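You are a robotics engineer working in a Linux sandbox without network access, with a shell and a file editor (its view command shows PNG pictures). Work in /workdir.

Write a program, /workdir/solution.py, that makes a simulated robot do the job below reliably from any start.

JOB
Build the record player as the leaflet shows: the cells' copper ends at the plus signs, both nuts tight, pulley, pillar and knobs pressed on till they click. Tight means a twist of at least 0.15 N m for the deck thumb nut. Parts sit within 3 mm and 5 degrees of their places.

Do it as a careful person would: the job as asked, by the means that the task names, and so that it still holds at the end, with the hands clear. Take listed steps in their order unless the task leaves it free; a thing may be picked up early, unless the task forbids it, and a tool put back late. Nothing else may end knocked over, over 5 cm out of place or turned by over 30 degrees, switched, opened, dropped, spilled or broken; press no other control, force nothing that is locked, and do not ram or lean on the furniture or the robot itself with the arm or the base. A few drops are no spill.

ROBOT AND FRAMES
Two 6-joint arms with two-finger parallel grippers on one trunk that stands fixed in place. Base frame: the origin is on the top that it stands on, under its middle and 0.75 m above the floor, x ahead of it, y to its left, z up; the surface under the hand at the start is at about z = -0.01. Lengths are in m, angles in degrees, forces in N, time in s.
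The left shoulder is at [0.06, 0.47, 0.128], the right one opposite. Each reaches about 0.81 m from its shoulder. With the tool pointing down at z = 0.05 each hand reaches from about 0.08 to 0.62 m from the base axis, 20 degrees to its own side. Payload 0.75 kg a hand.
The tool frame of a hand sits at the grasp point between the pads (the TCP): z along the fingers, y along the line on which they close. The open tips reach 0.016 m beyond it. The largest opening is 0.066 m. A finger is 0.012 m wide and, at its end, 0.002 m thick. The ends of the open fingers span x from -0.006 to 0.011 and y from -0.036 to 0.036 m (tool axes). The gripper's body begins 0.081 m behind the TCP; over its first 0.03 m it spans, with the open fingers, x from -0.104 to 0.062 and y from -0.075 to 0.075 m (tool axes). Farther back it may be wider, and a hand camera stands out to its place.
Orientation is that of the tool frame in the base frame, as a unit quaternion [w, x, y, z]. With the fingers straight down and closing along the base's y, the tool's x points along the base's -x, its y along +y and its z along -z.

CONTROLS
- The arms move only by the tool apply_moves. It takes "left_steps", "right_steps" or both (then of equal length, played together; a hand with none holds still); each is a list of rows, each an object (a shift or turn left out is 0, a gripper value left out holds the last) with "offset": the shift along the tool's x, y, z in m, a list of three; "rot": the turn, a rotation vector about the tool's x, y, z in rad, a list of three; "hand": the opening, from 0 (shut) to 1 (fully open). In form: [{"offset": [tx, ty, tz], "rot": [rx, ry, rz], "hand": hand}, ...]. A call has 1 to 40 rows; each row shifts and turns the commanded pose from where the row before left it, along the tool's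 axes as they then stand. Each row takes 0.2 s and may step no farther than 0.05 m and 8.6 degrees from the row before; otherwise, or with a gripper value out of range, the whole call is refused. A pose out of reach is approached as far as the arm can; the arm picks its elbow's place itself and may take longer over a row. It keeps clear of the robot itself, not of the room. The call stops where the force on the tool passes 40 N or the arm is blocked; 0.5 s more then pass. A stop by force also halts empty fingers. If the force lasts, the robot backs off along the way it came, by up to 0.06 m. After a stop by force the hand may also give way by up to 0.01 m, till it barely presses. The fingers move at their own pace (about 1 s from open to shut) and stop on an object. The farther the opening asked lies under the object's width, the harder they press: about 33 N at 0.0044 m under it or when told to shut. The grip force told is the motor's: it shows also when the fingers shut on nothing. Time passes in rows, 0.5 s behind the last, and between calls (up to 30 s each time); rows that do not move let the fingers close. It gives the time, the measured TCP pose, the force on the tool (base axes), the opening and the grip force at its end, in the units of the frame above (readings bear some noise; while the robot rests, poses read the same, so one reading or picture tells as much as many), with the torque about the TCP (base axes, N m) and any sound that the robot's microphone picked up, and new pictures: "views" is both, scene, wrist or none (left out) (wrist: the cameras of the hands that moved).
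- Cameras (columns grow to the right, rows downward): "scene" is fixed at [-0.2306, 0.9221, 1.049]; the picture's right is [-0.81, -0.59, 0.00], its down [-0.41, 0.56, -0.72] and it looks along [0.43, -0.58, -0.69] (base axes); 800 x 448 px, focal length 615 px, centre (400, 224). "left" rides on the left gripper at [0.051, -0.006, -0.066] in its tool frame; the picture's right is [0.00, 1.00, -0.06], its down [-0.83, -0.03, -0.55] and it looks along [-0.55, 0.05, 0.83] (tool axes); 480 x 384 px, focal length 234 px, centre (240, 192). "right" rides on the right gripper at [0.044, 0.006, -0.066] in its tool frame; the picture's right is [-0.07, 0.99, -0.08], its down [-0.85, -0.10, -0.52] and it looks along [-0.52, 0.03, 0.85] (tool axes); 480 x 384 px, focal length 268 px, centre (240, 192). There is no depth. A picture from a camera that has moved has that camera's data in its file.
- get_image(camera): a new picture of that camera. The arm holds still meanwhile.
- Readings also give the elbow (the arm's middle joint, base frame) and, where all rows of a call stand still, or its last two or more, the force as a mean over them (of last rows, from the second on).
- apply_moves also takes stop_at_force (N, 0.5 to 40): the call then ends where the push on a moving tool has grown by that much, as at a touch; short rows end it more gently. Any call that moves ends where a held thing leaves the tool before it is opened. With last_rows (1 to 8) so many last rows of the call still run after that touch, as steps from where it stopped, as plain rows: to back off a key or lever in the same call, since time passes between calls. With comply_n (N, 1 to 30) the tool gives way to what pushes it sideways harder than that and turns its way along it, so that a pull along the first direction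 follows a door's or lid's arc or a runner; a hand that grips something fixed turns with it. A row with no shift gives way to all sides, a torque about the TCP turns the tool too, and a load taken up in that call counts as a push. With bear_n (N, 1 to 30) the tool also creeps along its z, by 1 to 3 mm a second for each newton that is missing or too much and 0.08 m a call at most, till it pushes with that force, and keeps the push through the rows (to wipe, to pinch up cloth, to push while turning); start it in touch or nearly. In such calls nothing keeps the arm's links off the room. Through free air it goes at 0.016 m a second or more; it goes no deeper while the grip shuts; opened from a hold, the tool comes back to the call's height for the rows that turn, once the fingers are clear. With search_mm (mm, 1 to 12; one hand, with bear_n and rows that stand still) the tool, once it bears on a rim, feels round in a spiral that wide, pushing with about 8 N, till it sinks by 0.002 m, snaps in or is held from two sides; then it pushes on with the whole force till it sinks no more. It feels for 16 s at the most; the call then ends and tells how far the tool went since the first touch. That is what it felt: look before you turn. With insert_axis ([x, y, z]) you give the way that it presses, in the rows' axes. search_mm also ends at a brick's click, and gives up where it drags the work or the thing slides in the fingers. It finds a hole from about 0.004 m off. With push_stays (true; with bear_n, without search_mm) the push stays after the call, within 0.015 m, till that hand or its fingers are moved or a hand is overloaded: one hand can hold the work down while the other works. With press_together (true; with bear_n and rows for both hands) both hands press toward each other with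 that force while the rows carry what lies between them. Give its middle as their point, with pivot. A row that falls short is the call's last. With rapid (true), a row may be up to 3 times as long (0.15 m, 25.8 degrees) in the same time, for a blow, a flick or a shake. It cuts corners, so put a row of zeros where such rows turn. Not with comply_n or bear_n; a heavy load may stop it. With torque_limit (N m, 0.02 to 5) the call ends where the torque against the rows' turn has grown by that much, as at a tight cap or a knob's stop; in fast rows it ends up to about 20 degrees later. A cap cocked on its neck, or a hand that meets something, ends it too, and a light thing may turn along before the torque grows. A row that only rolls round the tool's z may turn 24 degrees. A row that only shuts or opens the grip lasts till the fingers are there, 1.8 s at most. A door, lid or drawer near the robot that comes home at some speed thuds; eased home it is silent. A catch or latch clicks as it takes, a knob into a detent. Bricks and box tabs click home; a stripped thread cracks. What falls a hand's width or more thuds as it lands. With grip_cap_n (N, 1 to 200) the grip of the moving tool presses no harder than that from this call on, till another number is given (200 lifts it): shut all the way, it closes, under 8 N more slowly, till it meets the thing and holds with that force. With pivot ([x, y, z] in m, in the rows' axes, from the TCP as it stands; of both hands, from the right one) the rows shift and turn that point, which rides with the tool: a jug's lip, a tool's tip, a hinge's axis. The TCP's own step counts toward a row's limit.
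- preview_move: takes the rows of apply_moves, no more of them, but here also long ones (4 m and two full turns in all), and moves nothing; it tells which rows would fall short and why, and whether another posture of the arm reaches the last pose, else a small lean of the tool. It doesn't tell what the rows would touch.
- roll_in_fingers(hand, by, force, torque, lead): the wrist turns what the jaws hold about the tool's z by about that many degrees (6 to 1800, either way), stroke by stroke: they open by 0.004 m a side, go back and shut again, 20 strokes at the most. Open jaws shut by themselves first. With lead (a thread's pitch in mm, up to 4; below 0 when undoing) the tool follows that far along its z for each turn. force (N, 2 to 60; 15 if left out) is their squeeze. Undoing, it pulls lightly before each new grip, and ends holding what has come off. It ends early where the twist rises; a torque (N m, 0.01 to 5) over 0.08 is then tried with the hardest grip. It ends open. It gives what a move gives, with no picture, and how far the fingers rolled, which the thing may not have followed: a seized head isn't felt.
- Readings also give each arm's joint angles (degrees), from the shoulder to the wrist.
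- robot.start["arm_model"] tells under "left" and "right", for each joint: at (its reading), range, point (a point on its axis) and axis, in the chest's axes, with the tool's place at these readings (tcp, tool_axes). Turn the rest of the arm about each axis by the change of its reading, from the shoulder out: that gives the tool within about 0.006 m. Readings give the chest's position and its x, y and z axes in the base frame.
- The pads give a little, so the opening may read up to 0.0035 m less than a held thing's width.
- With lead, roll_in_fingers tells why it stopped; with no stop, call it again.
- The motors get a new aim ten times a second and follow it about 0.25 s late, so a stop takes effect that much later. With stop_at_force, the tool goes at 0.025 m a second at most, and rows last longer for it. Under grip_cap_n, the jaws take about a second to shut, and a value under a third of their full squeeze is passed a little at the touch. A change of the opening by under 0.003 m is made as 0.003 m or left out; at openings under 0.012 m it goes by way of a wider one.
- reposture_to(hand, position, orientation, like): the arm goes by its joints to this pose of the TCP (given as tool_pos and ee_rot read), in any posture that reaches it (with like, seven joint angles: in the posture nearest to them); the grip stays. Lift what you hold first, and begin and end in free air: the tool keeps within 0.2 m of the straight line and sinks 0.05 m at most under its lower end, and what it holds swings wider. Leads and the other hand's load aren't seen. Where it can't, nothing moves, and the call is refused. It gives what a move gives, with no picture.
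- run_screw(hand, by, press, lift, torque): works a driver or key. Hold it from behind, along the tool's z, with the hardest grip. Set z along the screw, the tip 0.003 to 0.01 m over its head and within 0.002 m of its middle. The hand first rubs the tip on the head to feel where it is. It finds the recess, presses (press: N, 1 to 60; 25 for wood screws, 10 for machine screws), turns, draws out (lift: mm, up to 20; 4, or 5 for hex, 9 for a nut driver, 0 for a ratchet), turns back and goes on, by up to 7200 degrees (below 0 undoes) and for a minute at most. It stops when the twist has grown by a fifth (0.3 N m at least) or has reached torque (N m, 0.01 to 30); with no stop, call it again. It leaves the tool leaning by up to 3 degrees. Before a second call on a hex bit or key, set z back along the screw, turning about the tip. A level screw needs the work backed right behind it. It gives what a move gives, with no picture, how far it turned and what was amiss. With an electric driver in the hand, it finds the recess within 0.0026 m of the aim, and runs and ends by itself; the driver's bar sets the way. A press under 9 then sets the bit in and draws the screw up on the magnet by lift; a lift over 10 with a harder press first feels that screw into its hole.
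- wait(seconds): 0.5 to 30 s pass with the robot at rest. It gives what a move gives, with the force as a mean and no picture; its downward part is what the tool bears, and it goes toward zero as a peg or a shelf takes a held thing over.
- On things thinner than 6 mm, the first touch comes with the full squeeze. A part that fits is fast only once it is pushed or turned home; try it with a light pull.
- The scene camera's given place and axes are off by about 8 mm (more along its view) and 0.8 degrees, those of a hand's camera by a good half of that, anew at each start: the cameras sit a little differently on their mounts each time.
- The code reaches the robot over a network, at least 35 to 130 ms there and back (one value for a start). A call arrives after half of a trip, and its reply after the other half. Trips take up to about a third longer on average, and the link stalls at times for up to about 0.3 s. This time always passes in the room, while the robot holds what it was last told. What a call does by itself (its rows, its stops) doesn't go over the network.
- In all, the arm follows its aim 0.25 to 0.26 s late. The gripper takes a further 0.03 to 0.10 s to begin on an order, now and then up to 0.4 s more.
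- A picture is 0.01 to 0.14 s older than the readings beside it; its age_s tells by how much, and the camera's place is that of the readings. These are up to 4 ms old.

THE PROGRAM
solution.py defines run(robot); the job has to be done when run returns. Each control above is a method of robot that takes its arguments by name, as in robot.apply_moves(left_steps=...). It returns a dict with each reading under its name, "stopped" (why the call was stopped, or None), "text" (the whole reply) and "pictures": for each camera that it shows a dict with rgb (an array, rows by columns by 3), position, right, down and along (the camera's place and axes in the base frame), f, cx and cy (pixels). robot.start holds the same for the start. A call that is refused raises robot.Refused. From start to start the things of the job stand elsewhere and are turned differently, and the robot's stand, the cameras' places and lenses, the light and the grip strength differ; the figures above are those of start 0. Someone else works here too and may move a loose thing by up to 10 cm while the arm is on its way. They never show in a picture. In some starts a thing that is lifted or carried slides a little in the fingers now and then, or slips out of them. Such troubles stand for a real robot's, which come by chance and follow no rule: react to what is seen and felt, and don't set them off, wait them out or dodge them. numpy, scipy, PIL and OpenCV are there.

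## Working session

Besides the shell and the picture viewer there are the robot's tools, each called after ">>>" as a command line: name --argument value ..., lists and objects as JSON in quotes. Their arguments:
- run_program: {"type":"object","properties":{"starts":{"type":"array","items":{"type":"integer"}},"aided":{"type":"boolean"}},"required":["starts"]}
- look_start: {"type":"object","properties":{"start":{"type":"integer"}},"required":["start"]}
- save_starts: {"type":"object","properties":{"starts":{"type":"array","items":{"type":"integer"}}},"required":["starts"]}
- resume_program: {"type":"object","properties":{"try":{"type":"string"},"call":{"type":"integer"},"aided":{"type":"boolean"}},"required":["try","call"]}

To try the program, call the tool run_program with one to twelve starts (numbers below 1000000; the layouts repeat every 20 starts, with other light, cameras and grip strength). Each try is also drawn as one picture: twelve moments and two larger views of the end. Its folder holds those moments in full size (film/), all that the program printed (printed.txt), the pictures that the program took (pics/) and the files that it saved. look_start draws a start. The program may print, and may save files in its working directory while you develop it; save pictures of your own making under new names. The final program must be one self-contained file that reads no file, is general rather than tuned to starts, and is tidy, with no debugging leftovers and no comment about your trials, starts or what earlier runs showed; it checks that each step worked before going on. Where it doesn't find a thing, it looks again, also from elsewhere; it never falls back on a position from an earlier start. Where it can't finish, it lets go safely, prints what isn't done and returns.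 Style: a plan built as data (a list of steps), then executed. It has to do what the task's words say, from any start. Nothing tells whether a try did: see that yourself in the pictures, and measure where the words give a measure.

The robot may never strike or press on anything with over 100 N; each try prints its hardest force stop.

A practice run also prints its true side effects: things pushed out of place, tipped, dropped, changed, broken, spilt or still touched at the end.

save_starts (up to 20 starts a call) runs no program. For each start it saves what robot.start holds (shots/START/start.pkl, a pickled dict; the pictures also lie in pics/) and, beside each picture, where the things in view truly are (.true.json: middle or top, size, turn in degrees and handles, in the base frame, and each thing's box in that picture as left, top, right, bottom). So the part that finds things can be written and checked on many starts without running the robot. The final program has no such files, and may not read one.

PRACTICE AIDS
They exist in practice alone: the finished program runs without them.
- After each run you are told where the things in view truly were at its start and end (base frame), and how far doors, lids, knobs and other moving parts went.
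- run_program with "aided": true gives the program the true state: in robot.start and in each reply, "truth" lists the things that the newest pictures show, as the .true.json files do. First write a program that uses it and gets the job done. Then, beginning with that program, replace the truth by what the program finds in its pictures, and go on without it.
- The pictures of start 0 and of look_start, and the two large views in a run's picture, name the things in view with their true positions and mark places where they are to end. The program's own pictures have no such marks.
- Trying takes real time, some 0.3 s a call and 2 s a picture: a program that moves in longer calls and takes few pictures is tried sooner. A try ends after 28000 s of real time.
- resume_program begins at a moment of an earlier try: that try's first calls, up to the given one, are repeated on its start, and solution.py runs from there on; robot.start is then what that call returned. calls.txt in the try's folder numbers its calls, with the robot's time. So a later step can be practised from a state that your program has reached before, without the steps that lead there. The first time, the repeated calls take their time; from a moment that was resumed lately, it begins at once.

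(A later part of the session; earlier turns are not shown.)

```bash
cd /workdir && cat src/40_arm.py src/50_calibrate.py
```

```text
# ---------------------------------------------------------------------------
# The arms: kinematics, sag and friction, and moves
# ---------------------------------------------------------------------------

UPPER_ARM, UPPER_BEND, FOREARM, WRIST_TO_TCP = 0.30586, 0.19596, 0.3, 0.19977
LONGEST_REACH = 0.6035
JOINT_LOW = np.radians([-170, -100, 19, -120, 12, -171])
JOINT_HIGH = np.radians([170, 67, 160, 120, 123, 171])
STIFFNESS = np.array([70.0, 360, 340, 70, 70, 10])          # N m / rad
FRICTION = np.radians([0.2, 0.2, 0.3, 0.1, 0.12, 0.33])     # the lag of each unloaded joint
FRICTION_PER_LOAD = np.radians([0, 0.06, 0.06, 0, 0, 0])
FULL_OPENING = 0.066
FINGERTIP = 15.9 * MM       # along the tool's z
PAD_MIDDLE = 3.7 * MM       # along the tool's x
DOWN = np.diag([-1.0, 1, -1])


def about(axis, angles):
    """Rotations about a coordinate axis, for an array of angles."""
    i, j = (axis + 1) % 3, (axis + 2) % 3
    out = np.zeros(np.shape(angles) + (3, 3))
    out[..., axis, axis] = 1
    out[..., i, i] = out[..., j, j] = np.cos(angles)
    out[..., j, i] = np.sin(angles)
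    out[..., i, j] = -out[..., j, i]
    return out


def leaning(yaw, lean=0.0):
    """Tool axes with the fingers down, the camera looking along yaw and the tips swung that way by lean."""
    return about(2, yaw) @ about(1, -np.asarray(lean)) @ DOWN


class Chain:
    """The nominal kinematics of one arm; joints and poses may come in batches."""

    def __init__(self, shoulder):
        self.shoulder = np.array(shoulder, float)

    def links(self, joints):
        """A point on each joint's axis, the axes, and the tool's pose."""
        q = np.moveaxis(joints, -1, 0)
        waist = about(2, q[0])
        elbow = self.shoulder + UPPER_ARM * (waist @ about(1, q[1] + UPPER_BEND))[..., 2]
        forearm = waist @ about(1, q[1] + q[2]) @ about(2, q[3])
        wrist = elbow + FOREARM * forearm[..., 2]
        tool = np.zeros(q.shape[1:] + (4, 4)) + np.eye(4)
        tool[..., :3, :3] = forearm @ about(1, q[4]) @ about(2, q[5])
        tool[..., :3, 3] = wrist + WRIST_TO_TCP * tool[..., :3, 2]
        shoulder = self.shoulder + 0 * elbow
        axes = waist[..., 2], waist[..., 1], waist[..., 1], forearm[..., 2], forearm[..., 1], tool[..., :3, 2]
        return np.stack([shoulder, shoulder, elbow, wrist, wrist, wrist], -2), np.stack(axes, -2), tool

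    def tool(self, joints):
        return self.links(joints)[2]

    def jacobian(self, joints):
        points, axes, tool = self.links(joints)
        return np.c_[np.cross(axes, tool[:3, 3] - points), axes].T

    def gravity(self, joints):
        """The torque of the arm's own weight on each joint."""
        points, axes, tool = self.links(joints)
        shoulder, _, elbow, wrist = points[:4]
        torque = np.zeros(6)
        for kilos, centre, carried_by in ((0.8, shoulder + 0.68 * (elbow - shoulder), 2),
                                          (0.74, elbow + 0.63 * (wrist - elbow), 3),
                                          (0.8, wrist + tool[:3, :3] @ (-0.012, 0, 0.085), 5)):
            torque[:carried_by] += dot(np.cross(centre - points, -9.81 * kilos * EZ), axes)[:carried_by]
        return torque

    def joints(self, tool):
        """Joint angles for a tool pose; out of reach, the elbow comes out straighter than its limit."""
        x, y, z = np.moveaxis(tool[..., :3, 3] - WRIST_TO_TCP * tool[..., :3, 2] - self.shoulder, -1, 0)
        cosine = (x * x + y * y + z * z - UPPER_ARM ** 2 - FOREARM ** 2) / (2 * UPPER_ARM * FOREARM)
        bend = np.arccos(np.clip(cosine, -1, 1))
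        lift = np.arctan2(np.hypot(x, y), z) - np.arctan2(FOREARM * np.sin(bend), UPPER_ARM + FOREARM * np.cos(bend))
        waist = np.arctan2(y, x)
        rest = np.swapaxes(about(2, waist) @ about(1, lift + bend), -1, -2) @ tool[..., :3, :3]
        return np.stack([waist, lift - UPPER_BEND, bend + UPPER_BEND,
                         np.arctan2(rest[..., 1, 2], rest[..., 0, 2]), np.arccos(np.clip(rest[..., 2, 2], -1, 1)),
                         np.arctan2(rest[..., 2, 1], -rest[..., 2, 0])], -1)


class Trouble(Exception):
    """A step did not go as planned; it may be tried again."""


class Arm:
    """One arm. Joint angles are the motors' readings; poses are true ones, as far as the arm is calibrated."""

    def __init__(self, robot, name):
        self.robot, self.name = robot, name
        model = robot.start["arm_model"][name]
        self.chain = Chain(np.add(model["point"][1], (0, 0, robot.start["chest position"][2])))
        self.side = np.sign(self.chain.shoulder[1])
        self.zero_error = np.zeros(6)       # true joint angles minus their readings
        self.lag = np.zeros((2, 6))         # what the friction model misses, going down and going up
        self.held, self.grip = None, None   # the part in the fingers and its pose in the tool frame
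        self.sounds = []
        self.read(robot.start)
        self.aim = self.joints - self.sag(self.joints)
        shot = robot.start["pictures"][name]
        axes = Rotation.from_matrix(np.transpose([shot["right"], shot["down"], shot["along"]])).as_matrix()
        self.mount = inverse(self.tool) @ pose(shot["position"], axes)      # the camera in the tool frame

    def read(self, reply):
        """Take in a reply; the finely given tool place sharpens the rounded joint angles."""
        value = {key[len(self.name) + 1:]: item for key, item in reply.items() if key.startswith(self.name + "_")}
        rough = np.radians(np.delete(value["joint angles"], 2)) * np.where((1, 0, 0, 1, 0, 1), -self.side, 1)
        tool = self.chain.tool(rough)
        rows = np.vstack([self.chain.jacobian(rough)[:3] / (0.08 * MM), np.eye(6) / (0.03 * DEG)])
        miss = np.r_[(value["tool_pos"] - tool[:3, 3]) / (0.08 * MM), np.zeros(6)]
        self.joints = rough + np.linalg.lstsq(rows, miss, rcond=None)[0]
        self.force = np.array(value.get("mean force", value["ft_force"]), float)
        self.torque = np.array(value["ft_torque"], float)
        self.opening, self.squeeze = value["grip_width"], value["grip_force"]

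    @property
    def tool(self):
        return self.tool_at(self.joints)

    def tool_at(self, joints):
        return self.chain.tool(joints + self.zero_error)

    def joints_for(self, tool):
        return self.chain.joints(tool) - self.zero_error

    def reaches(self, tool):
        joints = self.joints_for(tool)
        return ((joints > JOINT_LOW) & (joints < JOINT_HIGH)).all(-1)

    def sag(self, joints):
        return self.chain.gravity(joints) / STIFFNESS

    def friction(self, joints):
        return FRICTION + FRICTION_PER_LOAD * abs(self.chain.gravity(joints))

    def lead(self, joints, way):
        """How far the aim must lie from these joint angles for each joint to arrive going that way."""
        return way * self.friction(joints) + abs(way) * np.where(way > 0, self.lag[1], self.lag[0]) - self.sag(joints)

    def send(self, aims, opening=None, rest=0, **options):
        """Lead the motors' aim through these joint angles, one row each unless a step is too long for that."""
        rows, poses = [], [self.chain.tool(self.aim)]
        for aim in aims:
            step = to_twist(inverse(poses[-1]) @ self.chain.tool(aim))
            count = int(max(norm(step[:3]) / 0.045, norm(step[3:]) / (8 * DEG), abs(aim - self.aim).max() / 0.5)) + 1
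            poses += list(self.chain.tool(np.linspace(self.aim, aim, count + 1)[1:]))
            self.aim = np.array(aim)
        for before, after in zip(poses, poses[1:]):
            step = to_twist(inverse(before) @ after)
            rows.append({"offset": step[:3].tolist(), "rot": step[3:].tolist()})
        rows += [{} for _ in range(max(rest, not rows))]
        if opening is not None:
            rows[0]["hand"] = float(np.clip(opening / FULL_OPENING, 0, 1))
        for first in range(0, len(rows), 40):
            reply = self.robot.apply_moves(**{self.name + "_steps": rows[first:first + 40]}, **options)
            self.read(reply)
            self.sounds += [line for line in reply["text"].splitlines() if "sound" in line]
            if reply["stopped"] or "out of reach" in reply["text"]:
                self.aim = self.joints - self.sag(self.joints)
                raise Trouble(f"the {self.name} arm was stopped: {reply['stopped'] or 'out of reach'}")

    def follow(self, path, **options):
        """Move through free air along joint angles, with the aim ahead by the sag and the friction."""
        aims, before, way = [], self.joints, np.zeros(6)
        lead = self.aim - self.joints + self.sag(self.joints)
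        run = np.zeros(6)
        for joints in path:
            moves = abs(joints - before) > 0.03 * DEG
            run = np.where(moves & (np.sign(joints - before) != way), 0, run) + abs(joints - before) * moves
            way = np.where(moves, np.sign(joints - before), way)
            before = np.where(moves, joints, before)
            aims.append(joints + self.lead(joints, way) + lead * (way == 0))
        self.send(aims, **options)
        miss = np.clip(path[-1] - self.joints, -0.5 * DEG, 0.5 * DEG)
        self.lag[(way > 0).astype(int), range(6)] += 0.4 * miss * (run > 0.3 * DEG)
        self.lag = np.clip(self.lag, -0.6 * DEG, 0.6 * DEG)

    def go(self, stations, pace=1.0, **options):
        """Move through joint angles at an even pace, easing in and out."""
        corners = [self.joints] + list(stations)
        fine = np.vstack([np.linspace(a, b, 12) for a, b in zip(corners, corners[1:])])
        tools = self.chain.tool(fine)
        turns = Rotation.from_matrix(np.swapaxes(tools[:-1, :3, :3], 1, 2) @ tools[1:, :3, :3]).magnitude()
        shifts = np.diff(tools[:, :3, 3], axis=0) * (1, 1, 2)
        length = np.r_[0, np.cumsum(np.maximum(norm(shifts) / 0.04, turns / (7 * DEG)) + 1e-9)] / pace
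        speed = np.r_[0.4, np.ones(int(length[-1])), 0.6, 0.25, 0.08] if length[-1] > 0.1 else np.array([0.7, 0.3])
        marks = np.cumsum(speed) / speed.sum() * length[-1]
        self.follow(np.transpose([np.interp(marks, length, column) for column in fine.T]), **options)

    def slide(self, tool, **options):
        """Move in a straight line to a tool pose."""
        step = to_twist(inverse(self.tool) @ tool)
        shares = np.linspace(0, 1, 2 + int(norm(step[:3]) / 0.01))[1:]
        self.go([self.joints_for(self.tool @ from_twist(share * step)) for share in shares], **options)

    def fingers(self, opening, **options):
        self.send([], opening=opening, **options)

    def picture(self):
        shot = self.robot.get_image(camera=self.name)["pictures"][self.name]
        return HandView(self, shot)


class HandView(View):
    """A hand camera's picture, with the arm's readings at that moment."""

    def __init__(self, arm, shot):
        super().__init__(shot["rgb"], shot["f"], (shot["cx"], shot["cy"]), arm.mount)
        self.arm, self.joints, self.opening = arm, arm.joints, arm.opening
        self.place()

    def place(self):
        """Apply the arm's present calibration, and mask the fingers."""
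        self.pose = self.arm.mount
        self.free = np.ones_like(self.free)
        for side, beam in itertools.product((1, -1), FINGER_BEAMS):
            corners = np.array([(x, side * (self.opening / 2 / MM + y), z)
                                for z, *edges, thick in beam for x in edges for y in (0, thick)]) * MM
            cv2.fillConvexPoly(self.free, cv2.convexHull(np.rint(self.project(corners)).astype(np.int32)), 0)
        self.free = cv2.erode(self.free, np.ones((5, 5)), borderValue=0)
        self.tool = self.arm.tool_at(self.joints)
        self.pose = self.tool @ self.arm.mount


# Cross-sections of a finger's beams and bridge: z, from x, to x, thickness (mm, tool axes).
FINGER_BEAMS = (((15.9, -1.5, 8.8, 0.9), (-5.3, -4.9, 4.7, 8), (-35, -9.6, 0, 16.5), (-62, -15, -5, 19)),
                ((15.9, -1.5, 8.8, 0.9), (-5.3, 4.7, 14.1, 7.5), (-38, 13.5, 22.5, 17.5)),
                ((-38, 13.5, 22.5, 17.5), (-47, 20, 31, 20), (-60, 20, 31, 20)),
                ((-55, -14, 30, 20), (-70, -14, 24, 20)))
# ---------------------------------------------------------------------------
# Calibration: where the cameras sit, and how far the joints' readings are off
# ---------------------------------------------------------------------------

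def finger_edges(opening):
    """The edges of both fingers that their camera sees, in the tool frame."""
    shape = Shape(spacing=1.5)
    for side in (1, -1):
        for start, end, weight in FINGER_LINES:
            ends = (np.array([start, end]) + opening / 2 / MM * EY) * (1, side, 1)
            shape.line(*ends, -side * EY, -side * EY, crease=weight)
    return shape


def calibrate_mount(arm, views):
    """Place the camera against the fingers, which alone stay sharp in the mean of its pictures."""
    mean = View(np.mean([view.rgb for view in views], 0).round(), views[0].focal, views[0].centre + 0.5, arm.mount)
    fingers, trust = finger_edges(views[0].opening), trusting(np.eye(4), 3.5 * MM, 0.45 * DEG)
    fits = [fit_shape(fingers, [mean], pose(np.multiply(start, 4 * MM)), trust, (12, 8, 5, 3, 2, 1.5),
                      expected=np.eye(4)) for start in itertools.product((-1, 0, 1), repeat=3)]
    best = max(fits, key=lambda fit: fit.support)
    if best.support < 0.4:
        raise Trouble(f"the {arm.name} camera does not show the fingers")
    arm.mount = inverse(best.pose) @ arm.mount
    return best.information + trust


def match_features(views):
    """Pairs of picture points that look alike: the two views' numbers and the rays in their cameras' axes."""
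    sift, found, pairs, rays = cv2.SIFT_create(900, contrastThreshold=0.015), [], [], []
    for view in views:
        grey = cv2.cvtColor(view.rgb, cv2.COLOR_RGB2GRAY)
        points, looks = sift.detectAndCompute(grey, cv2.erode(view.free, np.ones((9, 9))))
        pixels = np.reshape([point.pt for point in points], (-1, 2)) - 0.25
        looks = np.sqrt(looks / looks.sum(1, keepdims=True)) if points else None
        found.append((view.rays(pixels) @ view.pose[:3, :3], looks))
    for (i, (rays_i, looks_i)), (j, (rays_j, looks_j)) in itertools.combinations(enumerate(found), 2):
        if min(len(rays_i), len(rays_j)) < 8:
            continue
        unlike = 1 - looks_i @ looks_j.T
        own, other = np.arange(len(unlike)), unlike.argmin(1)
        keep, nearest = unlike.argmin(0)[other] == own, unlike[own, other]
        unlike[own, other] = 1
        keep &= nearest < 0.6 * unlike.min(1)
        if keep.sum() >= 8:
            chosen = np.flatnonzero(keep)[np.argsort(nearest[keep])[:80]]
            pairs += [(i, j)] * len(chosen)
            rays += list(np.stack([rays_i[chosen], rays_j[other[chosen]]], 1))
    return np.array(pairs), np.array(rays)


def crossings(cameras, pairs, rays):
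    """For pairs of rays: the angle by which they miss each other, and where they come nearest."""
    first, second = np.einsum("nkij,nkj->kni", cameras[pairs, :3, :3], rays)
    base = cameras[pairs[:, 1], :3, 3] - cameras[pairs[:, 0], :3, 3]
    normal, beside_first, beside_second = np.cross(first, second), np.cross(base, first), np.cross(base, second)
    miss = dot(base, normal) / np.hypot(norm(beside_first), norm(beside_second))
    depth = dot(beside_second, normal) / np.maximum(dot(normal, normal), 1e-12)
    depth = np.where((depth > 0) & (norm(normal) > 0.2), depth, np.nan)
    return miss, cameras[pairs[:, 0], :3, 3] + depth[:, None] * first


def edge_sightings(views, things, reach):
    """The things' edges as found in the views: view, thing, point on it, normal of the plane of sight, weight."""
    rows = []
    for number, view in enumerate(views):
        for index, thing in enumerate(things):
            others = [other for other in things if other is not thing]
            _, points, normals, weight = visible_outline(view, thing.shape, thing.pose, others, reach)
            if len(points) < 4:
                continue
            pixels = view.project(apply(thing.pose, points))
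            offset, clear = find_edges(view, pixels, normals, reach)
            pixels += offset[:, None] * normals
            planes = unit(np.cross(view.rays(pixels), view.rays(pixels + normals[:, ::-1] * (1, -1))))
            rows.append((np.full(len(points), number), np.full(len(points), index), points,
                         planes @ view.pose[:3, :3], weight * clear * 60 / (30 + weight.sum())))
    return [np.concatenate(column) for column in zip(*rows)]


class Calibration:
    """Finds the joints' zero errors and the cameras' mounts at which all pictures agree."""

    def __init__(self, arms, views):
        self.arms = arms
        self.views = [view for arm in arms for view in views if view.arm is arm]
        self.readings = [np.array([view.joints for view in views if view.arm is arm]) for arm in arms]
        self.prior = block_diag(*(block_diag(np.diag(1 / ZERO_ERROR_SPREAD ** 2),
                                             calibrate_mount(arm, [view for view in views if view.arm is arm]))
                                  for arm in arms))
        self.mounts = [arm.mount for arm in arms]
        self.adopt(np.zeros(24))
        self.pairs, self.rays = match_features(self.views)

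    def adopt(self, errors):
        self.errors = errors
        for arm, mount, error in zip(self.arms, self.mounts, errors.reshape(2, 12)):
            arm.zero_error, arm.mount = error[:6], from_twist(error[6:]) @ mount
        for view in self.views:
            view.place()

    def cameras(self, errors):
        return np.concatenate([arm.chain.tool(readings + error[:6]) @ from_twist(error[6:]) @ mount for
                               arm, readings, mount, error in zip(self.arms, self.readings, self.mounts,
                                                                  errors[:24].reshape(2, 12))])

    @staticmethod
    def solve(misses, weights, values, prior, widths):
        """Robust least squares; misses beyond each of the widths in turn count less and less."""
        for width in widths:
            miss = misses(values)
            slopes = np.transpose([(misses(values + 1e-6 * step) - miss) / 1e-6 for step in np.eye(len(values))])
            share = 0.2 * weights / (width ** 2 * (1 + (miss / width) ** 2) ** 1.5)
            values = values - np.linalg.solve(slopes.T @ (slopes * share[:, None]) + prior,
                                              slopes.T @ (share * miss) + prior @ values)
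        return values

    def on_features(self):
        self.adopt(self.solve(lambda errors: crossings(self.cameras(errors), self.pairs, self.rays)[0], 1.0,
                              self.errors, self.prior, np.r_[np.geomspace(4, 0.15, 14), 0.15, 0.15] * DEG))

    def on_things(self, things, reach):
        """Refine on the edges of level things, whose poses follow; returns by what share they look too small."""
        number, index, points, planes, weights = edge_sightings(self.views, things, reach)
        level = [pose(thing.pose[:3, 3], turn(heading(thing.pose[:3, 0]) * EZ)) for thing in things]

        def placed(values):
            return np.array([where @ from_twist(twist) for where, twist in zip(level, values[24:-1].reshape(-1, 6))])

        def misses(values):
            cameras, frames = self.cameras(values), placed(values)[index]
            sight = np.einsum("nij,nj->ni", frames[:, :3, :3], points * (1 + values[-1])) + frames[:, :3, 3]
            off_plane = np.einsum("ni,nij,nj->n", unit(sight - cameras[number, :3, 3]), cameras[number, :3, :3], planes)
            return np.r_[crossings(cameras, self.pairs, self.rays)[0], off_plane]

        values = np.r_[self.errors, np.ravel([to_twist(inverse(a) @ b.pose) for a, b in zip(level, things)]), 0]
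        upright = trusting(np.eye(4), 0.1, (0.03 * DEG, 0.03 * DEG, 1))
        values = self.solve(misses, np.r_[np.full(len(self.pairs), 0.5), weights], values,
                            block_diag(self.prior, *[upright] * len(things), 100), np.array([0.1, 0.06]) * reach * DEG)
        self.adopt(values[:24])
        for thing, where in zip(things, placed(values)):
            thing.pose = where
        return values[-1]

    def points(self):
        """Where matching rays meet."""
        miss, points = crossings(self.cameras(self.errors), self.pairs, self.rays)
        return points[(abs(miss) < 0.4 * DEG) & np.isfinite(points[:, 0])]


ZERO_ERROR_SPREAD = np.radians([1.0, 1, 1, 2, 2, 4])
FINGER_LINES = (((-1.48, 0, 15.85), (8.78, 0, 15.85), 1), ((-1.48, 0, 15.85), (-9.6, 0, -35), 1),
                ((8.78, 0.7, 15.85), (17.7, 11.7, -20), 1), ((12.35, 0, 1.5), (17.7, 0, -20), 0.3),
                ((4.72, 0, -5.28), (0.24, 0, -30), 0.5), ((4.72, 0, -5.28), (13.2, 0, -35), 1))
```

```bash
cd /workdir && cat src/55_find.py src/58_scene.py src/60_plan.py
```

```text
# ---------------------------------------------------------------------------
# Finding things in pictures
# ---------------------------------------------------------------------------

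GRID_STEP = 3 * MM
GRID = np.stack(np.meshgrid(np.arange(-0.06, 0.74, GRID_STEP), np.arange(-0.66, 0.66, GRID_STEP), [0.0],
                            indexing="ij"), -1)[:, :, 0]


def peaks(score, apart, count):
    """The grid places of the highest local maxima."""
    top = (score == ndimage.maximum_filter(score, 2 * int(apart / GRID_STEP) + 1)) & (score > 0)
    return [tuple(cell) for cell in np.argwhere(top)[np.argsort(-score[top])[:count]]]


def level_edges(views, height):
    """Edges on which the views agree at this height, as vectors of twice their direction."""
    total, count = 0.0, 0.5
    for view in views:
        pixels = view.project(GRID + height * EZ)
        shown = cv2.erode(lookup(view.free, pixels), np.ones((3, 3))) * (norm(GRID - view.pose[:3, 3]) < 0.5)
        plan = sample(cv2.GaussianBlur(view.rgb, (0, 0), 1.2), pixels).astype(np.float32) @ OPPONENT.T
        doubled = ((cv2.Sobel(plan, -1, 0, 1) + 1j * cv2.Sobel(plan, -1, 1, 0)) ** 2).sum(-1)
        total, count = total + shown * doubled / (abs(doubled) + 40 ** 2), count + shown
    return ndimage.gaussian_filter(total / count, 1.0)


def rectangles(views, height, half, scales, count=3):
    """Likely level rectangles of this size: the pose of their middle, and their scale."""
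    spectrum = np.fft.fft2(level_edges(views, height))
    options = list(itertools.product(scales, np.arange(0, np.pi, 6 / max(half))))
    corners = np.array([complex(i * half[0], j * half[1]) for i, j in SQUARE]) * MM / GRID_STEP
    sides = np.roll(corners, -1) - corners
    border = corners + np.linspace(0, 1, 200)[:, None] * sides
    best, choice = np.zeros(spectrum.shape), np.zeros(spectrum.shape, int)
    for index, (scale, yaw) in enumerate(options):
        cells, template = np.rint(border * scale * np.exp(1j * yaw)), np.zeros_like(spectrum)
        np.add.at(template, (cells.real.astype(int), cells.imag.astype(int)),
                  np.broadcast_to(-(sides * np.exp(1j * yaw)) ** 2 / abs(sides), cells.shape))
        score = np.fft.ifft2(spectrum * np.fft.fft2(template).conj()).real
        best, choice = np.maximum(best, score), np.where(score > best, index, choice)
    return [(pose(GRID[cell] + height * EZ, turn(options[choice[cell]][1] * EZ)), options[choice[cell]][0])
            for cell in peaks(best, 0.03, count)]


def nearest_views(views, points, count):
    """The views that show most of these points, and largest."""
    points = np.reshape(points, (-1, 3))
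    worth = [np.mean(view.shows(points) / norm(points - view.pose[:3, 3])) for view in views]
    return [views[i] for i in np.argsort(worth)[::-1][:count] if worth[i] > 0]


class Palette:
    """Tells how surely a pixel shows a paint rather than the usual colours of the workplace."""

    LOW, STEP, SIZE = np.array([-1.1, -1.7, -2.2]), np.array([0.06, 0.06, 0.15]), (46, 46, 24)

    def __init__(self, views, board_points, table_points):
        def colours(view, points):
            return lookup(view.rgb, view.project(points[view.shows(points)]))

        self.grey = {arm: np.median(np.vstack([colours(view, board_points) for view in views if view.arm is arm]), 0)
                     for arm in {view.arm for view in views}}
        seen = np.concatenate([self.bins(colours(view, table_points), view.arm) for view in views])
        usual = ndimage.gaussian_filter(np.bincount(seen, minlength=np.prod(self.SIZE)).reshape(self.SIZE) / len(seen), 0.7)
        centres = self.LOW + self.STEP * np.indices(self.SIZE).reshape(3, -1).T
        self.odds = np.array([np.exp(-0.5 * norm((centres - mean) / spread) ** 2) for mean, spread in PAINTS.values()])
        self.odds /= self.odds.sum(1, keepdims=True)
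        self.odds = (self.odds / (self.odds + 2 * usual.ravel() + 2e-5)).astype(np.float32)

    def bins(self, rgb, arm):
        tint = np.log(rgb / self.grey[arm] + 0.06) @ np.array([[1, -1, 0], [0, -1, 1], [1 / 3] * 3]).T
        index = np.rint((tint - self.LOW) / self.STEP).astype(int)
        return np.ravel_multi_index(tuple(np.moveaxis(index, -1, 0)), self.SIZE, mode="clip").astype(np.uint16)

    def sureness(self, view, pixels, paint):
        if "bins" not in view.memo:
            view.memo["bins"] = self.bins(cv2.GaussianBlur(view.rgb, (0, 0), 0.7), view.arm)
        return self.odds[paint, lookup(view.memo["bins"], pixels)]


def likely_places(kind, views, palette, ground, allowed, count):
    """Grid places at which most views show a patch of this kind's colour."""
    size, paint = kind.mark[3] * MM / GRID_STEP, list(PAINTS).index(kind.paint)
    points = GRID + (ground + min(kind.mark[3], 13) * MM)[..., None] * EZ
    total, weight = 0.0, 3.0
    for view in views:
        pixels = view.project(points)
        shown = lookup(view.free, pixels)
        sure = palette.sureness(view, pixels, paint) * shown
        worth = shown * np.maximum(1 / norm(points - view.pose[:3, 3]) ** 2 - 4, 0)
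        total += worth * (cv2.GaussianBlur(sure, (0, 0), 0.55 * size) - cv2.GaussianBlur(sure, (0, 0), 1.4 * size))
        weight += worth
    return [points[cell] for cell in peaks(total / weight * allowed - 0.02, 1.2 * kind.mark[3] * MM, count)]


def likeness(shape, views, palette, where, shifts=np.zeros((1, 3)), others=()):
    """For each shift of the pose, how well the edges and how well the colours agree with the views (0 to 1)."""
    edges, edge_count, colours, colour_count = np.zeros(len(shifts)), 5.0, np.zeros(len(shifts)), 2.0
    middle = apply(where, shape.middle)
    for view in views:
        moves = (view.project(middle + shifts) - view.project(middle))[:, None]
        _, points, normals, weight = visible_outline(view, shape, where, others)
        found = lookup(view.edge_field(), view.project(apply(where, points)) + moves)
        edges, edge_count = edges + (found * (normals @ (1, -1j)) ** 2).real @ weight, edge_count + weight.sum()
        eye = apply(inverse(where), view.pose[:3, 3])
        facing = dot(unit(eye - shape.skin[:, :3]), shape.skin[:, 3:6])
        index = unhidden(view, shape, where, shape.skin[:, :3], (facing > 0.3) & (shape.skin[:, 6] != STEEL), others)
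        pixels = view.project(apply(where, shape.skin[index, :3])) + moves
        colours += palette.sureness(view, pixels, shape.skin[index, 6].astype(int)) @ facing[index]
        colour_count += facing[index].sum()
    return edges / edge_count, colours / colour_count


def stances(kind):
    """The rotations to try for a loose part."""
    for tilt in np.radians(kind.tilts):
        count = 1 + int(17 * abs(np.sin(tilt))) if kind.is_round else 7 + int(norm(kind.mark[:2]))
        yield from about(2, np.arange(count) * 2 * np.pi / count) @ about(1, tilt)


def recognise(kind, shape, views, palette, place, floors, others=()):
    """The best pose of a loose part whose mark is near this place, and a score for it."""
    span = int(np.clip(kind.mark[3] / 3, 4, 12))
    steps = np.arange(-span, span + 1) * 1.8 * MM
    lifts = np.arange(min(floors), max(floors) + 4 * MM, 3 * MM)
    shifts = np.array(list(itertools.product(steps, steps, lifts)))
    guesses = []
    for rotation in stances(kind):
        origin = place - rotation @ kind.mark[:3] * shape.unit
        where = pose((*origin[:2], -(shape.skin[:, :3] @ rotation[2]).min()), rotation)
        edges, colours = likeness(shape, views[:4], palette, shifted(where, lifts[0] * EZ), shifts - lifts[0] * EZ, others)
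        score = edges + 0.4 * colours
        guesses.append((score.max(), shifted(where, shifts[score.argmax()])))
    guesses.sort(key=lambda guess: -guess[0])
    return max((refine(shape, views, palette, where, others) for _, where in guesses[:4]), key=lambda found: found[0])


def refine(shape, views, palette, where, others=()):
    fit = fit_shape(shape, views, where, trusting(where, 3 * MM, 6 * DEG), (3, 2.5, 2, 1.5), others, 0.6 * MM)
    colours = likeness(shape, views, palette, fit.pose, others=others)[1][0]
    return fit.support * np.sqrt(colours), fit.pose


STEEL = list(PAINTS).index("steel")


@dataclass(eq=False)
class Thing:
    kind: Kind
    shape: Shape
    pose: np.ndarray

    @property
    def middle(self):
        return apply(self.pose, self.shape.middle)

    def distance(self, points):
        return self.shape.distance(apply(inverse(self.pose), points))

    def hides(self, points, eye):
        return self.shape.hides(apply(inverse(self.pose), points), apply(inverse(self.pose), eye))
# ---------------------------------------------------------------------------
# The scene: what is known of the workplace
# ---------------------------------------------------------------------------

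CROSS = np.c_[SQUARE, np.zeros(4)]
LEAST_SCORE = 0.27


def find_plate(kind, views, height, top, half, scales):
    """The case, deck or board by its outline, which lies at this height and `top` above its origin; and its scale."""
    found = []
    for (outline, scale), yaw in itertools.product(rectangles(views, height, half, scales, 2), (0, np.pi)):
        where = outline @ pose(-top * scale * MM * EZ, turn(yaw * EZ))
        near = nearest_views(views, apply(where, kind.build(Shape(scale)).edges[::10, :3]), 12)
        for reaches in ((10, 6), (5, 3), (3, 2)):
            fit = fit_shape(kind.build(Shape(scale)), near, where, trusting(where, 0.01, (0.01, 0.01, 0.05)), reaches,
                            slack=0.5 * MM)
            where, scale = fit.pose, scale * (1 + np.clip(fit.stretch, -0.03, 0.03) * (len(scales) > 1))
        found.append((fit.support, where, scale))
    support, where, scale = max(found, key=lambda option: option[0])
    if support < 0.33:
        raise Trouble(f"the {kind.name} was not found")
    return Thing(kind, kind.build(Shape(scale)), where), scale


def find_leaflet(points, case):
    """The leaflet's easel as a box behind the plane that holds most of the points above the case's height."""
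    points = points[(points[:, 2] > case.pose[2, 3] + 0.07) & (norm(points - case.middle) < 0.5)]
    if len(points) < 50:
        raise Trouble("the leaflet was not found")
    a, b, c = points[np.random.default_rng(0).integers(len(points), size=(3, 400))]
    normals = unit(np.cross(b - a, c - a))
    on_plane = (abs(points @ normals.T - dot(normals, a)) < 4 * MM) & (norm(normals) > 0.5)
    points = points[on_plane[:, on_plane.sum(0).argmax()]]
    normal = np.linalg.svd(points - points.mean(0), full_matrices=False)[2][2]
    normal *= np.sign(normal @ (case.middle - points[0]))
    across = unit(np.cross(EZ, normal))
    where = pose(points.mean(0), np.transpose([across, np.cross(normal, across), normal]))
    low, high = np.percentile(apply(inverse(where), points)[:, 0] / MM, (1, 99)) + (-40, 40)
    return Thing(None, Shape().solid(((low + high) / 2, 50, -100), ((high - low) / 2, 300, 100)), where)


def robot_body(arms):
    shape = Shape().solid((0, 0, 50), (52, 52, 60), is_round=True).solid((-15, 0, 400), (40, 40, 400), is_round=True)
    for x, y, _ in (arm.chain.shoulder / MM for arm in arms):
        shape.solid((x - 48, y, 5), (150, 102, 13)).solid((x, y, 80), (68, 68, 80), is_round=True)
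    return Thing(None, shape, np.eye(4))


class Scene:
    """Built from a survey of the workplace, which also calibrates the arms."""

    def __init__(self, arms, views):
        calibration = Calibration(arms, views)
        calibration.on_features()
        self.case, scale = find_plate(CASE, views, 0.05, RIM, (137, 97), (0.92, 0.96, 1.0, 1.04))
        foot = self.case.pose[2, 3]
        self.deck = find_plate(DECK, views, foot + 12 * MM, 0, (140, 100), (scale,))[0]
        self.board = find_plate(BOARD, views, foot, 0, BOARD_HALF, (scale,))[0]
        plates = self.case, self.deck, self.board
        for reach in (5, 3, 2, 2):
            scale *= 1 + calibration.on_things(plates, reach)
            for plate in plates:
                plate.shape = plate.kind.build(Shape(scale))
        self.unit = scale * MM
        self.shapes = {kind: kind.build(Shape(scale, max(2.0, kind.mark[3] / 20))) for kind in KINDS}
        self.table = self.board.pose[2, 3] - BOARD_THICKNESS * self.unit
        self.fixtures = [self.board, find_leaflet(calibration.points(), self.case), robot_body(arms)]
        self.parts = [self.case, self.deck]
        points = (GRID + self.ground(GRID)[..., None] * EZ)[::3, ::3].reshape(-1, 3)
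        self.palette = Palette(views, points[abs(points[:, 2] - self.board.pose[2, 3]) < MM], points)

    def ground(self, points):
        """The height of what lies under these points."""
        height = np.full(np.shape(points)[:-1], self.table)
        for thing, half, top in ((self.board, BOARD_HALF, 0), (self.case, (132, 92), FLOOR), (self.deck, (140, 100), 0)):
            inside = (abs(apply(inverse(thing.pose), points)[..., :2]) < np.multiply(half, self.unit)).all(-1)
            height = np.where(inside, np.maximum(height, thing.pose[2, 3] + top * self.unit), height)
        return height

    def around(self, point, *apart_from):
        """The things that may hide something at this point."""
        return [part for part in self.parts if part not in apart_from and part.distance(point[None])[0] < 0.05]

    def candidates(self, kind, views, allowed, count):
        """Scored poses at which the views may show a part of this kind."""
        found = []
        for place in likely_places(kind, views, self.palette, self.ground(GRID), allowed, count):
            others = [other for other in self.around(place) if other.kind in (CASE, DECK)]
            clear = [view for view in views if not any(other.hides([place], view.pose[:3, 3])[0] for other in others)]
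            near = nearest_views(clear, place + CROSS * kind.mark[3] * MM, 5)
            if near:
                floors = self.ground(place + CROSS * 8 * MM)
                found.append(recognise(kind, self.shapes[kind], near, self.palette, place, floors, others))
        return found

    def discover(self, wanted, views, near=(0, 0, 0), within=np.inf):
        """Add to the parts those of the wanted kinds that the views show; returns them."""
        points = GRID + (self.ground(GRID)[..., None] + 10 * MM) * EZ
        allowed = norm((GRID - near)[..., :2]) < within
        for thing in self.fixtures + self.parts:
            allowed &= thing.distance(points) > 0
        options = [(score, Thing(kind, self.shapes[kind], where)) for kind in dict.fromkeys(wanted) for score, where in
                   self.candidates(kind, views, allowed, 2 + 2 * sum(other.paint == kind.paint for other in wanted))]
        wanted, found = list(wanted), []
        for score, thing in sorted(options, key=lambda option: -option[0]):
            skin = apply(thing.pose, thing.shape.skin[:, :3])
            apart = all(np.mean(part.distance(skin) < 0) < 0.2 for part in self.parts[2:])
            if score > LEAST_SCORE and thing.kind in wanted and apart:
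                wanted.remove(thing.kind)
                found.append(thing)
                self.parts.append(thing)
        return found

    def clearance(self, tools, spheres, things):
        """The least gap between spheres that ride with each tool pose and the fixtures or these things."""
        centres = spheres[:, :3] @ np.swapaxes(tools[:, :3, :3], 1, 2) + tools[:, None, :3, 3]
        gap = centres[..., 2] - self.table
        for thing in self.fixtures + things:
            gap = np.minimum(gap, thing.distance(centres))
        return gap - spheres[:, 3]
# ---------------------------------------------------------------------------
# Planning grips, viewpoints and ways
# ---------------------------------------------------------------------------

PITCHES = np.radians(np.arange(-180, 180, 7.5))
SPINS = np.radians(np.arange(0, 360, 10))
PLAY = 11 * MM          # how much wider than a part the fingers open
HOVER = 25 * MM


def hand_spheres(arm, opening):
    """Spheres that cover the hand with a margin: centre in the tool frame, and radius."""
    rows = [(0, 0, -125, 42), (0, 0, -165, 42), (0, 0, -200, 48), (45, 0, -100, 25), (-50, 0, -112, 28)]
    rows += [(x, y, -122, 33) for x in (-65, -86) for y in (-12, 12)]
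    rows += [(x, y, -93, 20) for x in (-13, 18) for y in range(-64, 65, 16)]
    rows += [(*apply(arm.mount, -8 * MM * EZ) / MM, 25)]
    for side, back in itertools.product((1, -1), (88, 74, 58, 44, 33, 24, 16, 10, 5, 0.6)):
        radius = min(0.9 + 0.307 * back, 20) / 2
        for x in np.linspace(-1.5 - 0.17 * back + radius, 8.8 + 0.28 * back - radius, 3):
            rows.append((x, side * (opening / 2 / MM + radius), FINGERTIP / MM - back, radius + 1 + 0.06 * back))
    return np.array(rows) * MM


def strain(arm, tools):
    """How awkward each tool pose is for the arm; infinite out of reach."""
    joints = np.degrees(arm.joints_for(tools))
    excess = (np.maximum(52 - joints[..., 2], 0) / 14, np.maximum(joints[..., 2] - 140, 0) / 15, joints[..., 3] / 70,
              np.maximum(40 - joints[..., 4], 0) / 15, np.maximum(abs(joints[..., 5]) - 90, 0) / 90)
    return np.where(arm.reaches(tools), sum(term ** 2 for term in excess), np.inf)


def grips_on(part):
    """Tool poses in the part's frame, by hold, pitch about the closing line and spin about the hold's axis."""
    grips = np.zeros((len(part.kind.holds), len(PITCHES), len(SPINS), 4, 4)) + np.eye(4)
    for tools, hold in zip(grips, part.kind.holds):
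        tools[..., :3, :3] = swing(EZ, hold.axis) @ leaning(SPINS, PITCHES[:, None])
        pad = (PAD_MIDDLE, 0, FINGERTIP - hold.bite * part.shape.unit)
        tools[..., :3, 3] = np.multiply(hold.middle, part.shape.unit) - tools[..., :3, :3] @ pad
    return grips


def grip_costs(scene, arm, part, where, leave=HOVER * EZ):
    """The cost of each grip on the part at this pose, from which the hand must also get away by `leave`."""
    tools = where @ grips_on(part)
    away = tools + pose(leave) - np.eye(4)
    lean, roll = angle(tools[..., :3, 2], -EZ), np.arcsin(np.clip(tools[..., 2, 1], -1, 1))
    costs = (strain(arm, tools) + strain(arm, away)) / 2 + (lean / (25 * DEG)) ** 2 + (roll / (15 * DEG)) ** 2
    costs[lean > 58 * DEG] = np.inf
    things = [other for other in scene.parts if other is not part] + [Thing(part.kind, part.shape, where)]
    for hold, cost, its_tools in zip(part.kind.holds, costs, tools):
        possible = np.isfinite(cost)
        spheres = hand_spheres(arm, hold.width * scene.unit + PLAY)
        gaps = scene.clearance(its_tools[possible], spheres, things)
        tight = np.maximum(1 - gaps / (1.5 * MM + 0.4 * spheres[:, 3]), 0).max(1)
        cost[possible] += np.where(tight > 1, np.inf, 3 * tight ** 2)
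    return costs


def viewpoints(scene, arm, point, standoff, count):
    """Tool poses aimed at the point whose camera sees it from different sides."""
    rotations = leaning(SPINS[::2], np.radians([-30, -15, 0, 15, 30, 45])[:, None]).reshape(-1, 3, 3)
    tools = np.array([pose(point - rotation @ (PAD_MIDDLE, 0, standoff), rotation) for rotation in rotations])
    eyes = (tools @ arm.mount)[:, :3, 3]
    cost = strain(arm, tools) + (angle(tools[:, :3, 2], -EZ) / (40 * DEG)) ** 2
    cost[scene.clearance(tools, hand_spheres(arm, FULL_OPENING), scene.parts).min(1) < 8 * MM] = np.inf
    cost += [5 * scene.case.hides([point], eye)[0] for eye in eyes]
    chosen, joints = [], arm.joints
    while len(chosen) < count and np.isfinite(cost).any():
        best = np.argmin(cost + 0.25 * abs(arm.joints_for(tools) - joints)[:, 5])
        chosen.append((cost[best], tools[best]))
        cost = cost + 4 * np.exp(-(angle(eyes - point, eyes[best] - point) / (28 * DEG)) ** 2)
        joints = arm.joints_for(tools[best])
    return chosen


def raised(arm, joints, height, reach=0.585):
    """Joint angles that put the tool at this height or more, drawn in as far as its reach needs."""
    tool = arm.tool_at(joints)
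    tool[2, 3] = max(tool[2, 3], height)
    wrist = apply(tool, -WRIST_TO_TCP * EZ) - arm.chain.shoulder
    excess = norm(wrist[:2]) - np.sqrt(reach ** 2 - wrist[2] ** 2)
    tool[:2, 3] -= max(excess, 0) * unit(wrist[:2])
    return np.clip(arm.joints_for(tool), JOINT_LOW, JOINT_HIGH)


def climb(arm, joints, height):
    """Stations from these joint angles up to a height: straight up for as long as the arm reaches."""
    tool = arm.tool_at(joints)
    reach = max(0.598, norm(apply(tool, -WRIST_TO_TCP * EZ) - arm.chain.shoulder))
    heights = np.linspace(tool[2, 3], height, 2 + int(max(height - tool[2, 3], 0) / 0.015))[1:]
    return [raised(arm, joints, step, reach) for step in heights]


def way_to(scene, arm, goal):
    """Stations that take the hand and its load up, across and down to these joint angles."""
    spheres = hand_spheres(arm, FULL_OPENING)
    if arm.held:
        points = apply(arm.grip, arm.held.shape.edges[::4, :3])
        spheres = np.vstack([spheres, np.c_[points, np.zeros(len(points))]])
    things = [part for part in scene.parts if part is not arm.held]
    options = []
    for height, reach in itertools.product(scene.table + np.array([0.1, 0.135, 0.17, 0.21]), (0.6, 0.52, 0.44)):
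        up, down = climb(arm, arm.joints, height), climb(arm, goal, height)[::-1]
        across = [up[-1], raised(arm, up[-1], height, reach), raised(arm, down[0], height, reach), down[0]]
        tools = arm.tool_at(np.vstack([np.linspace(a, b, n) for a, b, n in zip(across, across[1:], (4, 40, 4))]))
        gap = scene.clearance(tools, spheres, things).min()
        options.append((gap, up + across[1:3] + down + [goal]))
        if gap > 22 * MM:
            break
    gap, stations = max(options, key=lambda option: option[0])
    if gap < 0:
        raise Trouble(f"the {arm.name} hand has no free way")
    return stations
```

```bash
cd /workdir && cat dev/core.py dev/harness.py dev/build.sh dev/both.sh dev/t_scene.py body.py
```

```text
import glob,sys,pickle,json,time,os
sys.path[:0]=['/workdir/tmp']
from mont import mont
for f in sorted(glob.glob('/workdir/src/*.py')): exec(compile(open(f).read(),f,'exec'),globals())
np.set_printoptions(precision=2,suppress=True,linewidth=200)
def truth(st):
    seen={}
    for c in ['scene','left','right']:
        for t in json.load(open(f'/workdir/shots/{st%20}/pics/000_{c}.true.json'))['things']: seen[(t['name'],tuple(t['centre']))]=t
    return list(seen.values())
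def overlay(view,items,size=None,k=2,flip=True,pad=1.25,others=()):
    pts=[]
    for sh,T in items:
        i,p,n,w=visible_outline(view,sh,T,others); pts.append(view.project(apply(T,p)))
    H,W=view.rgb.shape[:2]
    if size and len(pts[0]):
        lo,hi=pts[0].min(0),pts[0].max(0); c=(lo+hi)/2; k=size/((hi-lo).max()*pad+6); out=(size,size)
    elif size: c=np.array([W-1,H-1])/2; k=size/W; out=(size,size)
    else: c=np.array([W-1,H-1])/2; out=(int(W*k),int(H*k))
    s=-k if flip else k; o=(np.array(out)-1)/2-s*c
    src=view.rgb[...,::-1].copy(); src[...,0]=np.where(view.free>0,src[...,0],src[...,0]//2+60)
    im=cv2.warpAffine(src,np.array([[s,0,o[0]],[0,s,o[1]]]),out,flags=cv2.INTER_CUBIC)
    for P,col in zip(pts,itertools.cycle([(0,255,0),(255,0,255),(255,255,0),(0,128,255)])):
        for u in P*s+o: cv2.circle(im,tuple((u*16).astype(int)),14,col,-1,cv2.LINE_AA,4)
    return im
class FakeRobot:
    def __init__(s,st): s.start=pickle.load(open(f'/workdir/shots/{st}/start.pkl','rb'))
def load_survey(st):
    rb=FakeRobot(st); arms={h:Arm(rb,h) for h in HANDS}; views=[]
    f=sorted(glob.glob(f'/workdir/runs/*_start{st}/survey.pkl'))[-1]
    for h,q,o,p,t in pickle.load(open(f,'rb')):
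        a=arms[h]; a.joints,a.opening=q,o
        v=HandView(a,p); v.given=pose(p['position'],np.transpose([p['right'],p['down'],p['along']])); views.append(v)
    return rb,arms,views
def load_cal(st):
    rb,arms,views=load_survey(st); c,pts=pickle.load(open(f'/workdir/tmp/cal{st}.pkl','rb'))
    for h in HANDS: arms[h].zero_error,arms[h].mount=c[h]
    for v in views: v.place()
    return rb,arms,views,pts
def ortho(views,z,step=.0015,x=(.68,0),y=(.56,-.56),far=.45):
    g=np.stack(np.meshgrid(np.arange(*x,-step),np.arange(*y,-step),[z],indexing='ij'),-1)[:,:,0].astype(np.float32); S=[]
    for v in views:
        u=v.project(g); im=sample(v.rgb,u).astype(np.float16); im[(lookup(v.free,u)==0)|(norm(g-v.pose[:3,3])>far)]=np.nan; S.append(im)
    S=np.sort(np.array(S),0); n=np.isfinite(S).sum(0)
    return np.nan_to_num(np.take_along_axis(S,(n//2)[None],0)[0]).astype(np.uint8)[...,::-1].copy()
NAMES={'record player case':CASE,'deck plate':DECK,'turntable motor':MOTOR,'small loudspeaker':SPEAKER,'baby cell':CELL,'idler wheel':IDLER,'turntable platter':PLATTER,'tone arm':TONE_ARM,'counterweight':WEIGHT,'deck thumb nut':NUT,'motor pulley':PULLEY,'tone arm pillar':PILLAR,'push-on control cap':KNOB}
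def truth_map(T,case):
    c=[t for t in T if t['name']=='record player case'][0]
    return case@inverse(pose(np.r_[c['centre'][:2],c['foot_top_z'][0]],turn(EZ*c['yaw']*DEG)))
def records(f):
    out=[]
    with open(f,'rb') as h:
        while True:
            try: out.append(pickle.load(h))
            except EOFError: return out
def as_view(r):
    v=View(r['rgb'],r['f'],(240,192),r['pose']); v.free=r['free']; return v
KN={k.name:k for k in KINDS+(CASE,DECK)}
import pickle, time
np.set_printoptions(precision=2,suppress=True,linewidth=200)
def say(*a):
    with open('out.txt','a') as f: print(*a,file=f)
def restore(arms,d):
    sc=Scene.__new__(Scene); s=d['unit']/MM; sc.unit=d['unit']; K={k.name:k for k in KINDS+(CASE,DECK)}
    sc.shapes={k:k.build(Shape(s,max(2.0,k.mark[3]/20))) for k in KINDS}
    sc.parts=[Thing(K[n],sc.shapes.get(K[n]) or K[n].build(Shape(s)),p) for n,p in d['parts']]; sc.case,sc.deck=sc.parts[:2]
    sc.board=Thing(BOARD,BOARD.build(Shape(s)),d['board']); sc.table=sc.board.pose[2,3]-12*sc.unit
    L=Shape(); L.solids=d['leaf'][0]; sc.fixtures=[sc.board,Thing(None,L,d['leaf'][1]),robot_body(arms)]
    sc.palette=Palette.__new__(Palette); sc.palette.odds=d['odds'].astype(np.float32); sc.palette.grey={}
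    for a in arms: a.zero_error,a.mount,sc.palette.grey[a]=d['arms'][a.name]
    return sc
_send=Arm.send
def send(self,aims,*a,**k):
    q0,a0=self.joints,self.aim
    try: _send(self,aims,*a,**k)
    finally:
        with open('moves.pkl','ab') as f: pickle.dump((self.name,q0,a0,np.array(aims),self.joints,self.force,self.torque,self.opening,self.squeeze,k),f)
Arm.send=send
def keep(tag,view,**extra):
    with open('views.pkl','ab') as f: pickle.dump(dict(tag=tag,hand=view.arm.name,rgb=view.rgb,f=view.focal,pose=view.pose,tool=view.tool,free=view.free,opening=view.opening,**extra),f)
cd /workdir; python3 - "$@" <<'PY'
import glob,sys
open('solution.py','w').write('\n\n\n'.join(open(f).read().strip('\n') for f in sorted(glob.glob('src/*.py'))+sys.argv[1:])+'\n')
PY
export OMP_NUM_THREADS=1 OPENBLAS_NUM_THREADS=1; cd /workdir
python3 $1 0 1 2 3 4 6 > tmp/o1 2>&1 & python3 $1 9 12 13 14 16 18 > tmp/o2 2>&1; wait; cat tmp/o1 tmp/o2
exec(open('/workdir/dev/core.py').read())
WANT=list(KINDS)+[CELL,NUT,KNOB]
for st in map(int,sys.argv[1:]):
    rb,arms,views=load_survey(st); T=truth(st); t0=time.time()
    sc=Scene(list(arms.values()),views); t1=time.time(); sc.discover(WANT,views); M=truth_map(T,sc.case.pose); o=[]
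    for t in T:
        k=NAMES.get(t['name'])
        if k in KINDS:
            d=min([norm(p.middle-apply(M,t['centre'])) for p in sc.parts if p.kind is k],default=9.999)
            if d>.004: o.append('%s %.0f'%(k.name,d*1000))
    print(st,'%.0fs %.0fs'%(t1-t0,time.time()-t1),len(sc.parts),*o)
    pickle.dump(dict(arms={h:(a.zero_error,a.mount,sc.palette.grey[a]) for h,a in arms.items()},unit=sc.unit,board=sc.board.pose,leaf=(sc.fixtures[1].shape.solids,sc.fixtures[1].pose),parts=[(p.kind.name,p.pose) for p in sc.parts],odds=sc.palette.odds.astype(np.float16)),open(f'/workdir/tmp/scene{st}.pkl','wb'))
def run(robot):
    arms=[Arm(robot,h) for h in HANDS]
    sc=restore(arms,pickle.load(open('/workdir/tmp/scene2.pkl','rb')))
    def at(arm,a,r,z,roll,lean):
        a=-arm.side*a*DEG
        return arm.joints_for(pose(np.r_[arm.chain.shoulder[:2]+r*np.array([np.cos(a),np.sin(a)]),z],leaning(a-arm.side*roll*DEG,lean*DEG)))
    park=lambda arm:arm.go([at(arm,20,0.25,0.24,0,0)])
    for a in arms: park(a)
    for kind in (SPEAKER,MOTOR,PULLEY,IDLER,KNOB,NUT,PILLAR,PLATTER,CELL,WEIGHT,TONE_ARM):
      try:
        part=[p for p in sc.parts if p.kind is kind][0]
        C=[grip_costs(sc,a,part,part.pose)[:1] for a in arms]; i=int(np.argmin([c.min() for c in C])); arm,other=arms[i],arms[1-i]
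        idx=np.unravel_index(C[i].argmin(),C[i].shape); T=part.pose@grips_on(part)[idx]; w=kind.holds[0].width*sc.unit
        say(kind.name,arm.name,C[i].min(),idx)
        if not np.isfinite(C[i].min()): continue
        arm.go(way_to(sc,arm,arm.joints_for(shifted(T,.03*EZ))),opening=w+PLAY,rest=1)
        v=arm.picture(); keep(kind.name+' hover',v,part=part.pose)
        f=fit_shape(part.shape,[v],part.pose,trusting(part.pose,(.002,.002,.0007),2*DEG),(8,5,3,2))
        say(' refit',(f.pose[:3,3]-part.pose[:3,3])/MM,f.support); T=shifted(T,f.pose[:3,3]-part.pose[:3,3]); part.pose=f.pose
        for dz in (.012,.004,0):
            arm.slide(shifted(T,dz*EZ),pace=.4); say('  at',(arm.tool[:3,3]-T[:3,3])/MM,arm.force)
        arm.fingers(0); G=inverse(arm.tool)@part.pose; T=arm.tool; say(' grip',arm.opening/MM,w/MM,arm.squeeze)
        P=np.array([.3,0,.17])
        aimat=lambda a,d,dy,lean:(lambda R:pose(P-R@(PAD_MIDDLE,0,d),R))(leaning(heading(P-a.chain.shoulder)+dy*DEG*a.side,lean*DEG))
        big=kind in(PLATTER,TONE_ARM)
        for n,(own,looks) in enumerate((((0,10),((0,55),)),((0,35),((0,55),)),((-20,60),((-20,55),)))):
            arm.go(way_to(sc,arm,arm.joints_for(aimat(arm,.012,*own))),rest=1)
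            if n==0: keep(kind.name+' own',arm.picture(),part=arm.tool@G)
            for l in looks:
                other.go([other.joints_for(aimat(other,.13 if big else .075,*l))],opening=.066,rest=1)
                keep(kind.name+' side',other.picture(),part=arm.tool@G,holder=arm.tool,w=arm.opening)
            other.go([other.joints_for(aimat(other,.2,0,55))])
        park(other)
        arm.go(way_to(sc,arm,arm.joints_for(shifted(T,.02*EZ)))); arm.slide(shifted(T,.004*EZ),pace=.4); arm.slide(T,pace=.4); arm.fingers(w+PLAY)
        arm.go(way_to(sc,arm,at(arm,20,0.25,0.24,0,0)))
      except Trouble as e: say('TROUBLE',e); break
    say([a.sounds for a in arms])
```

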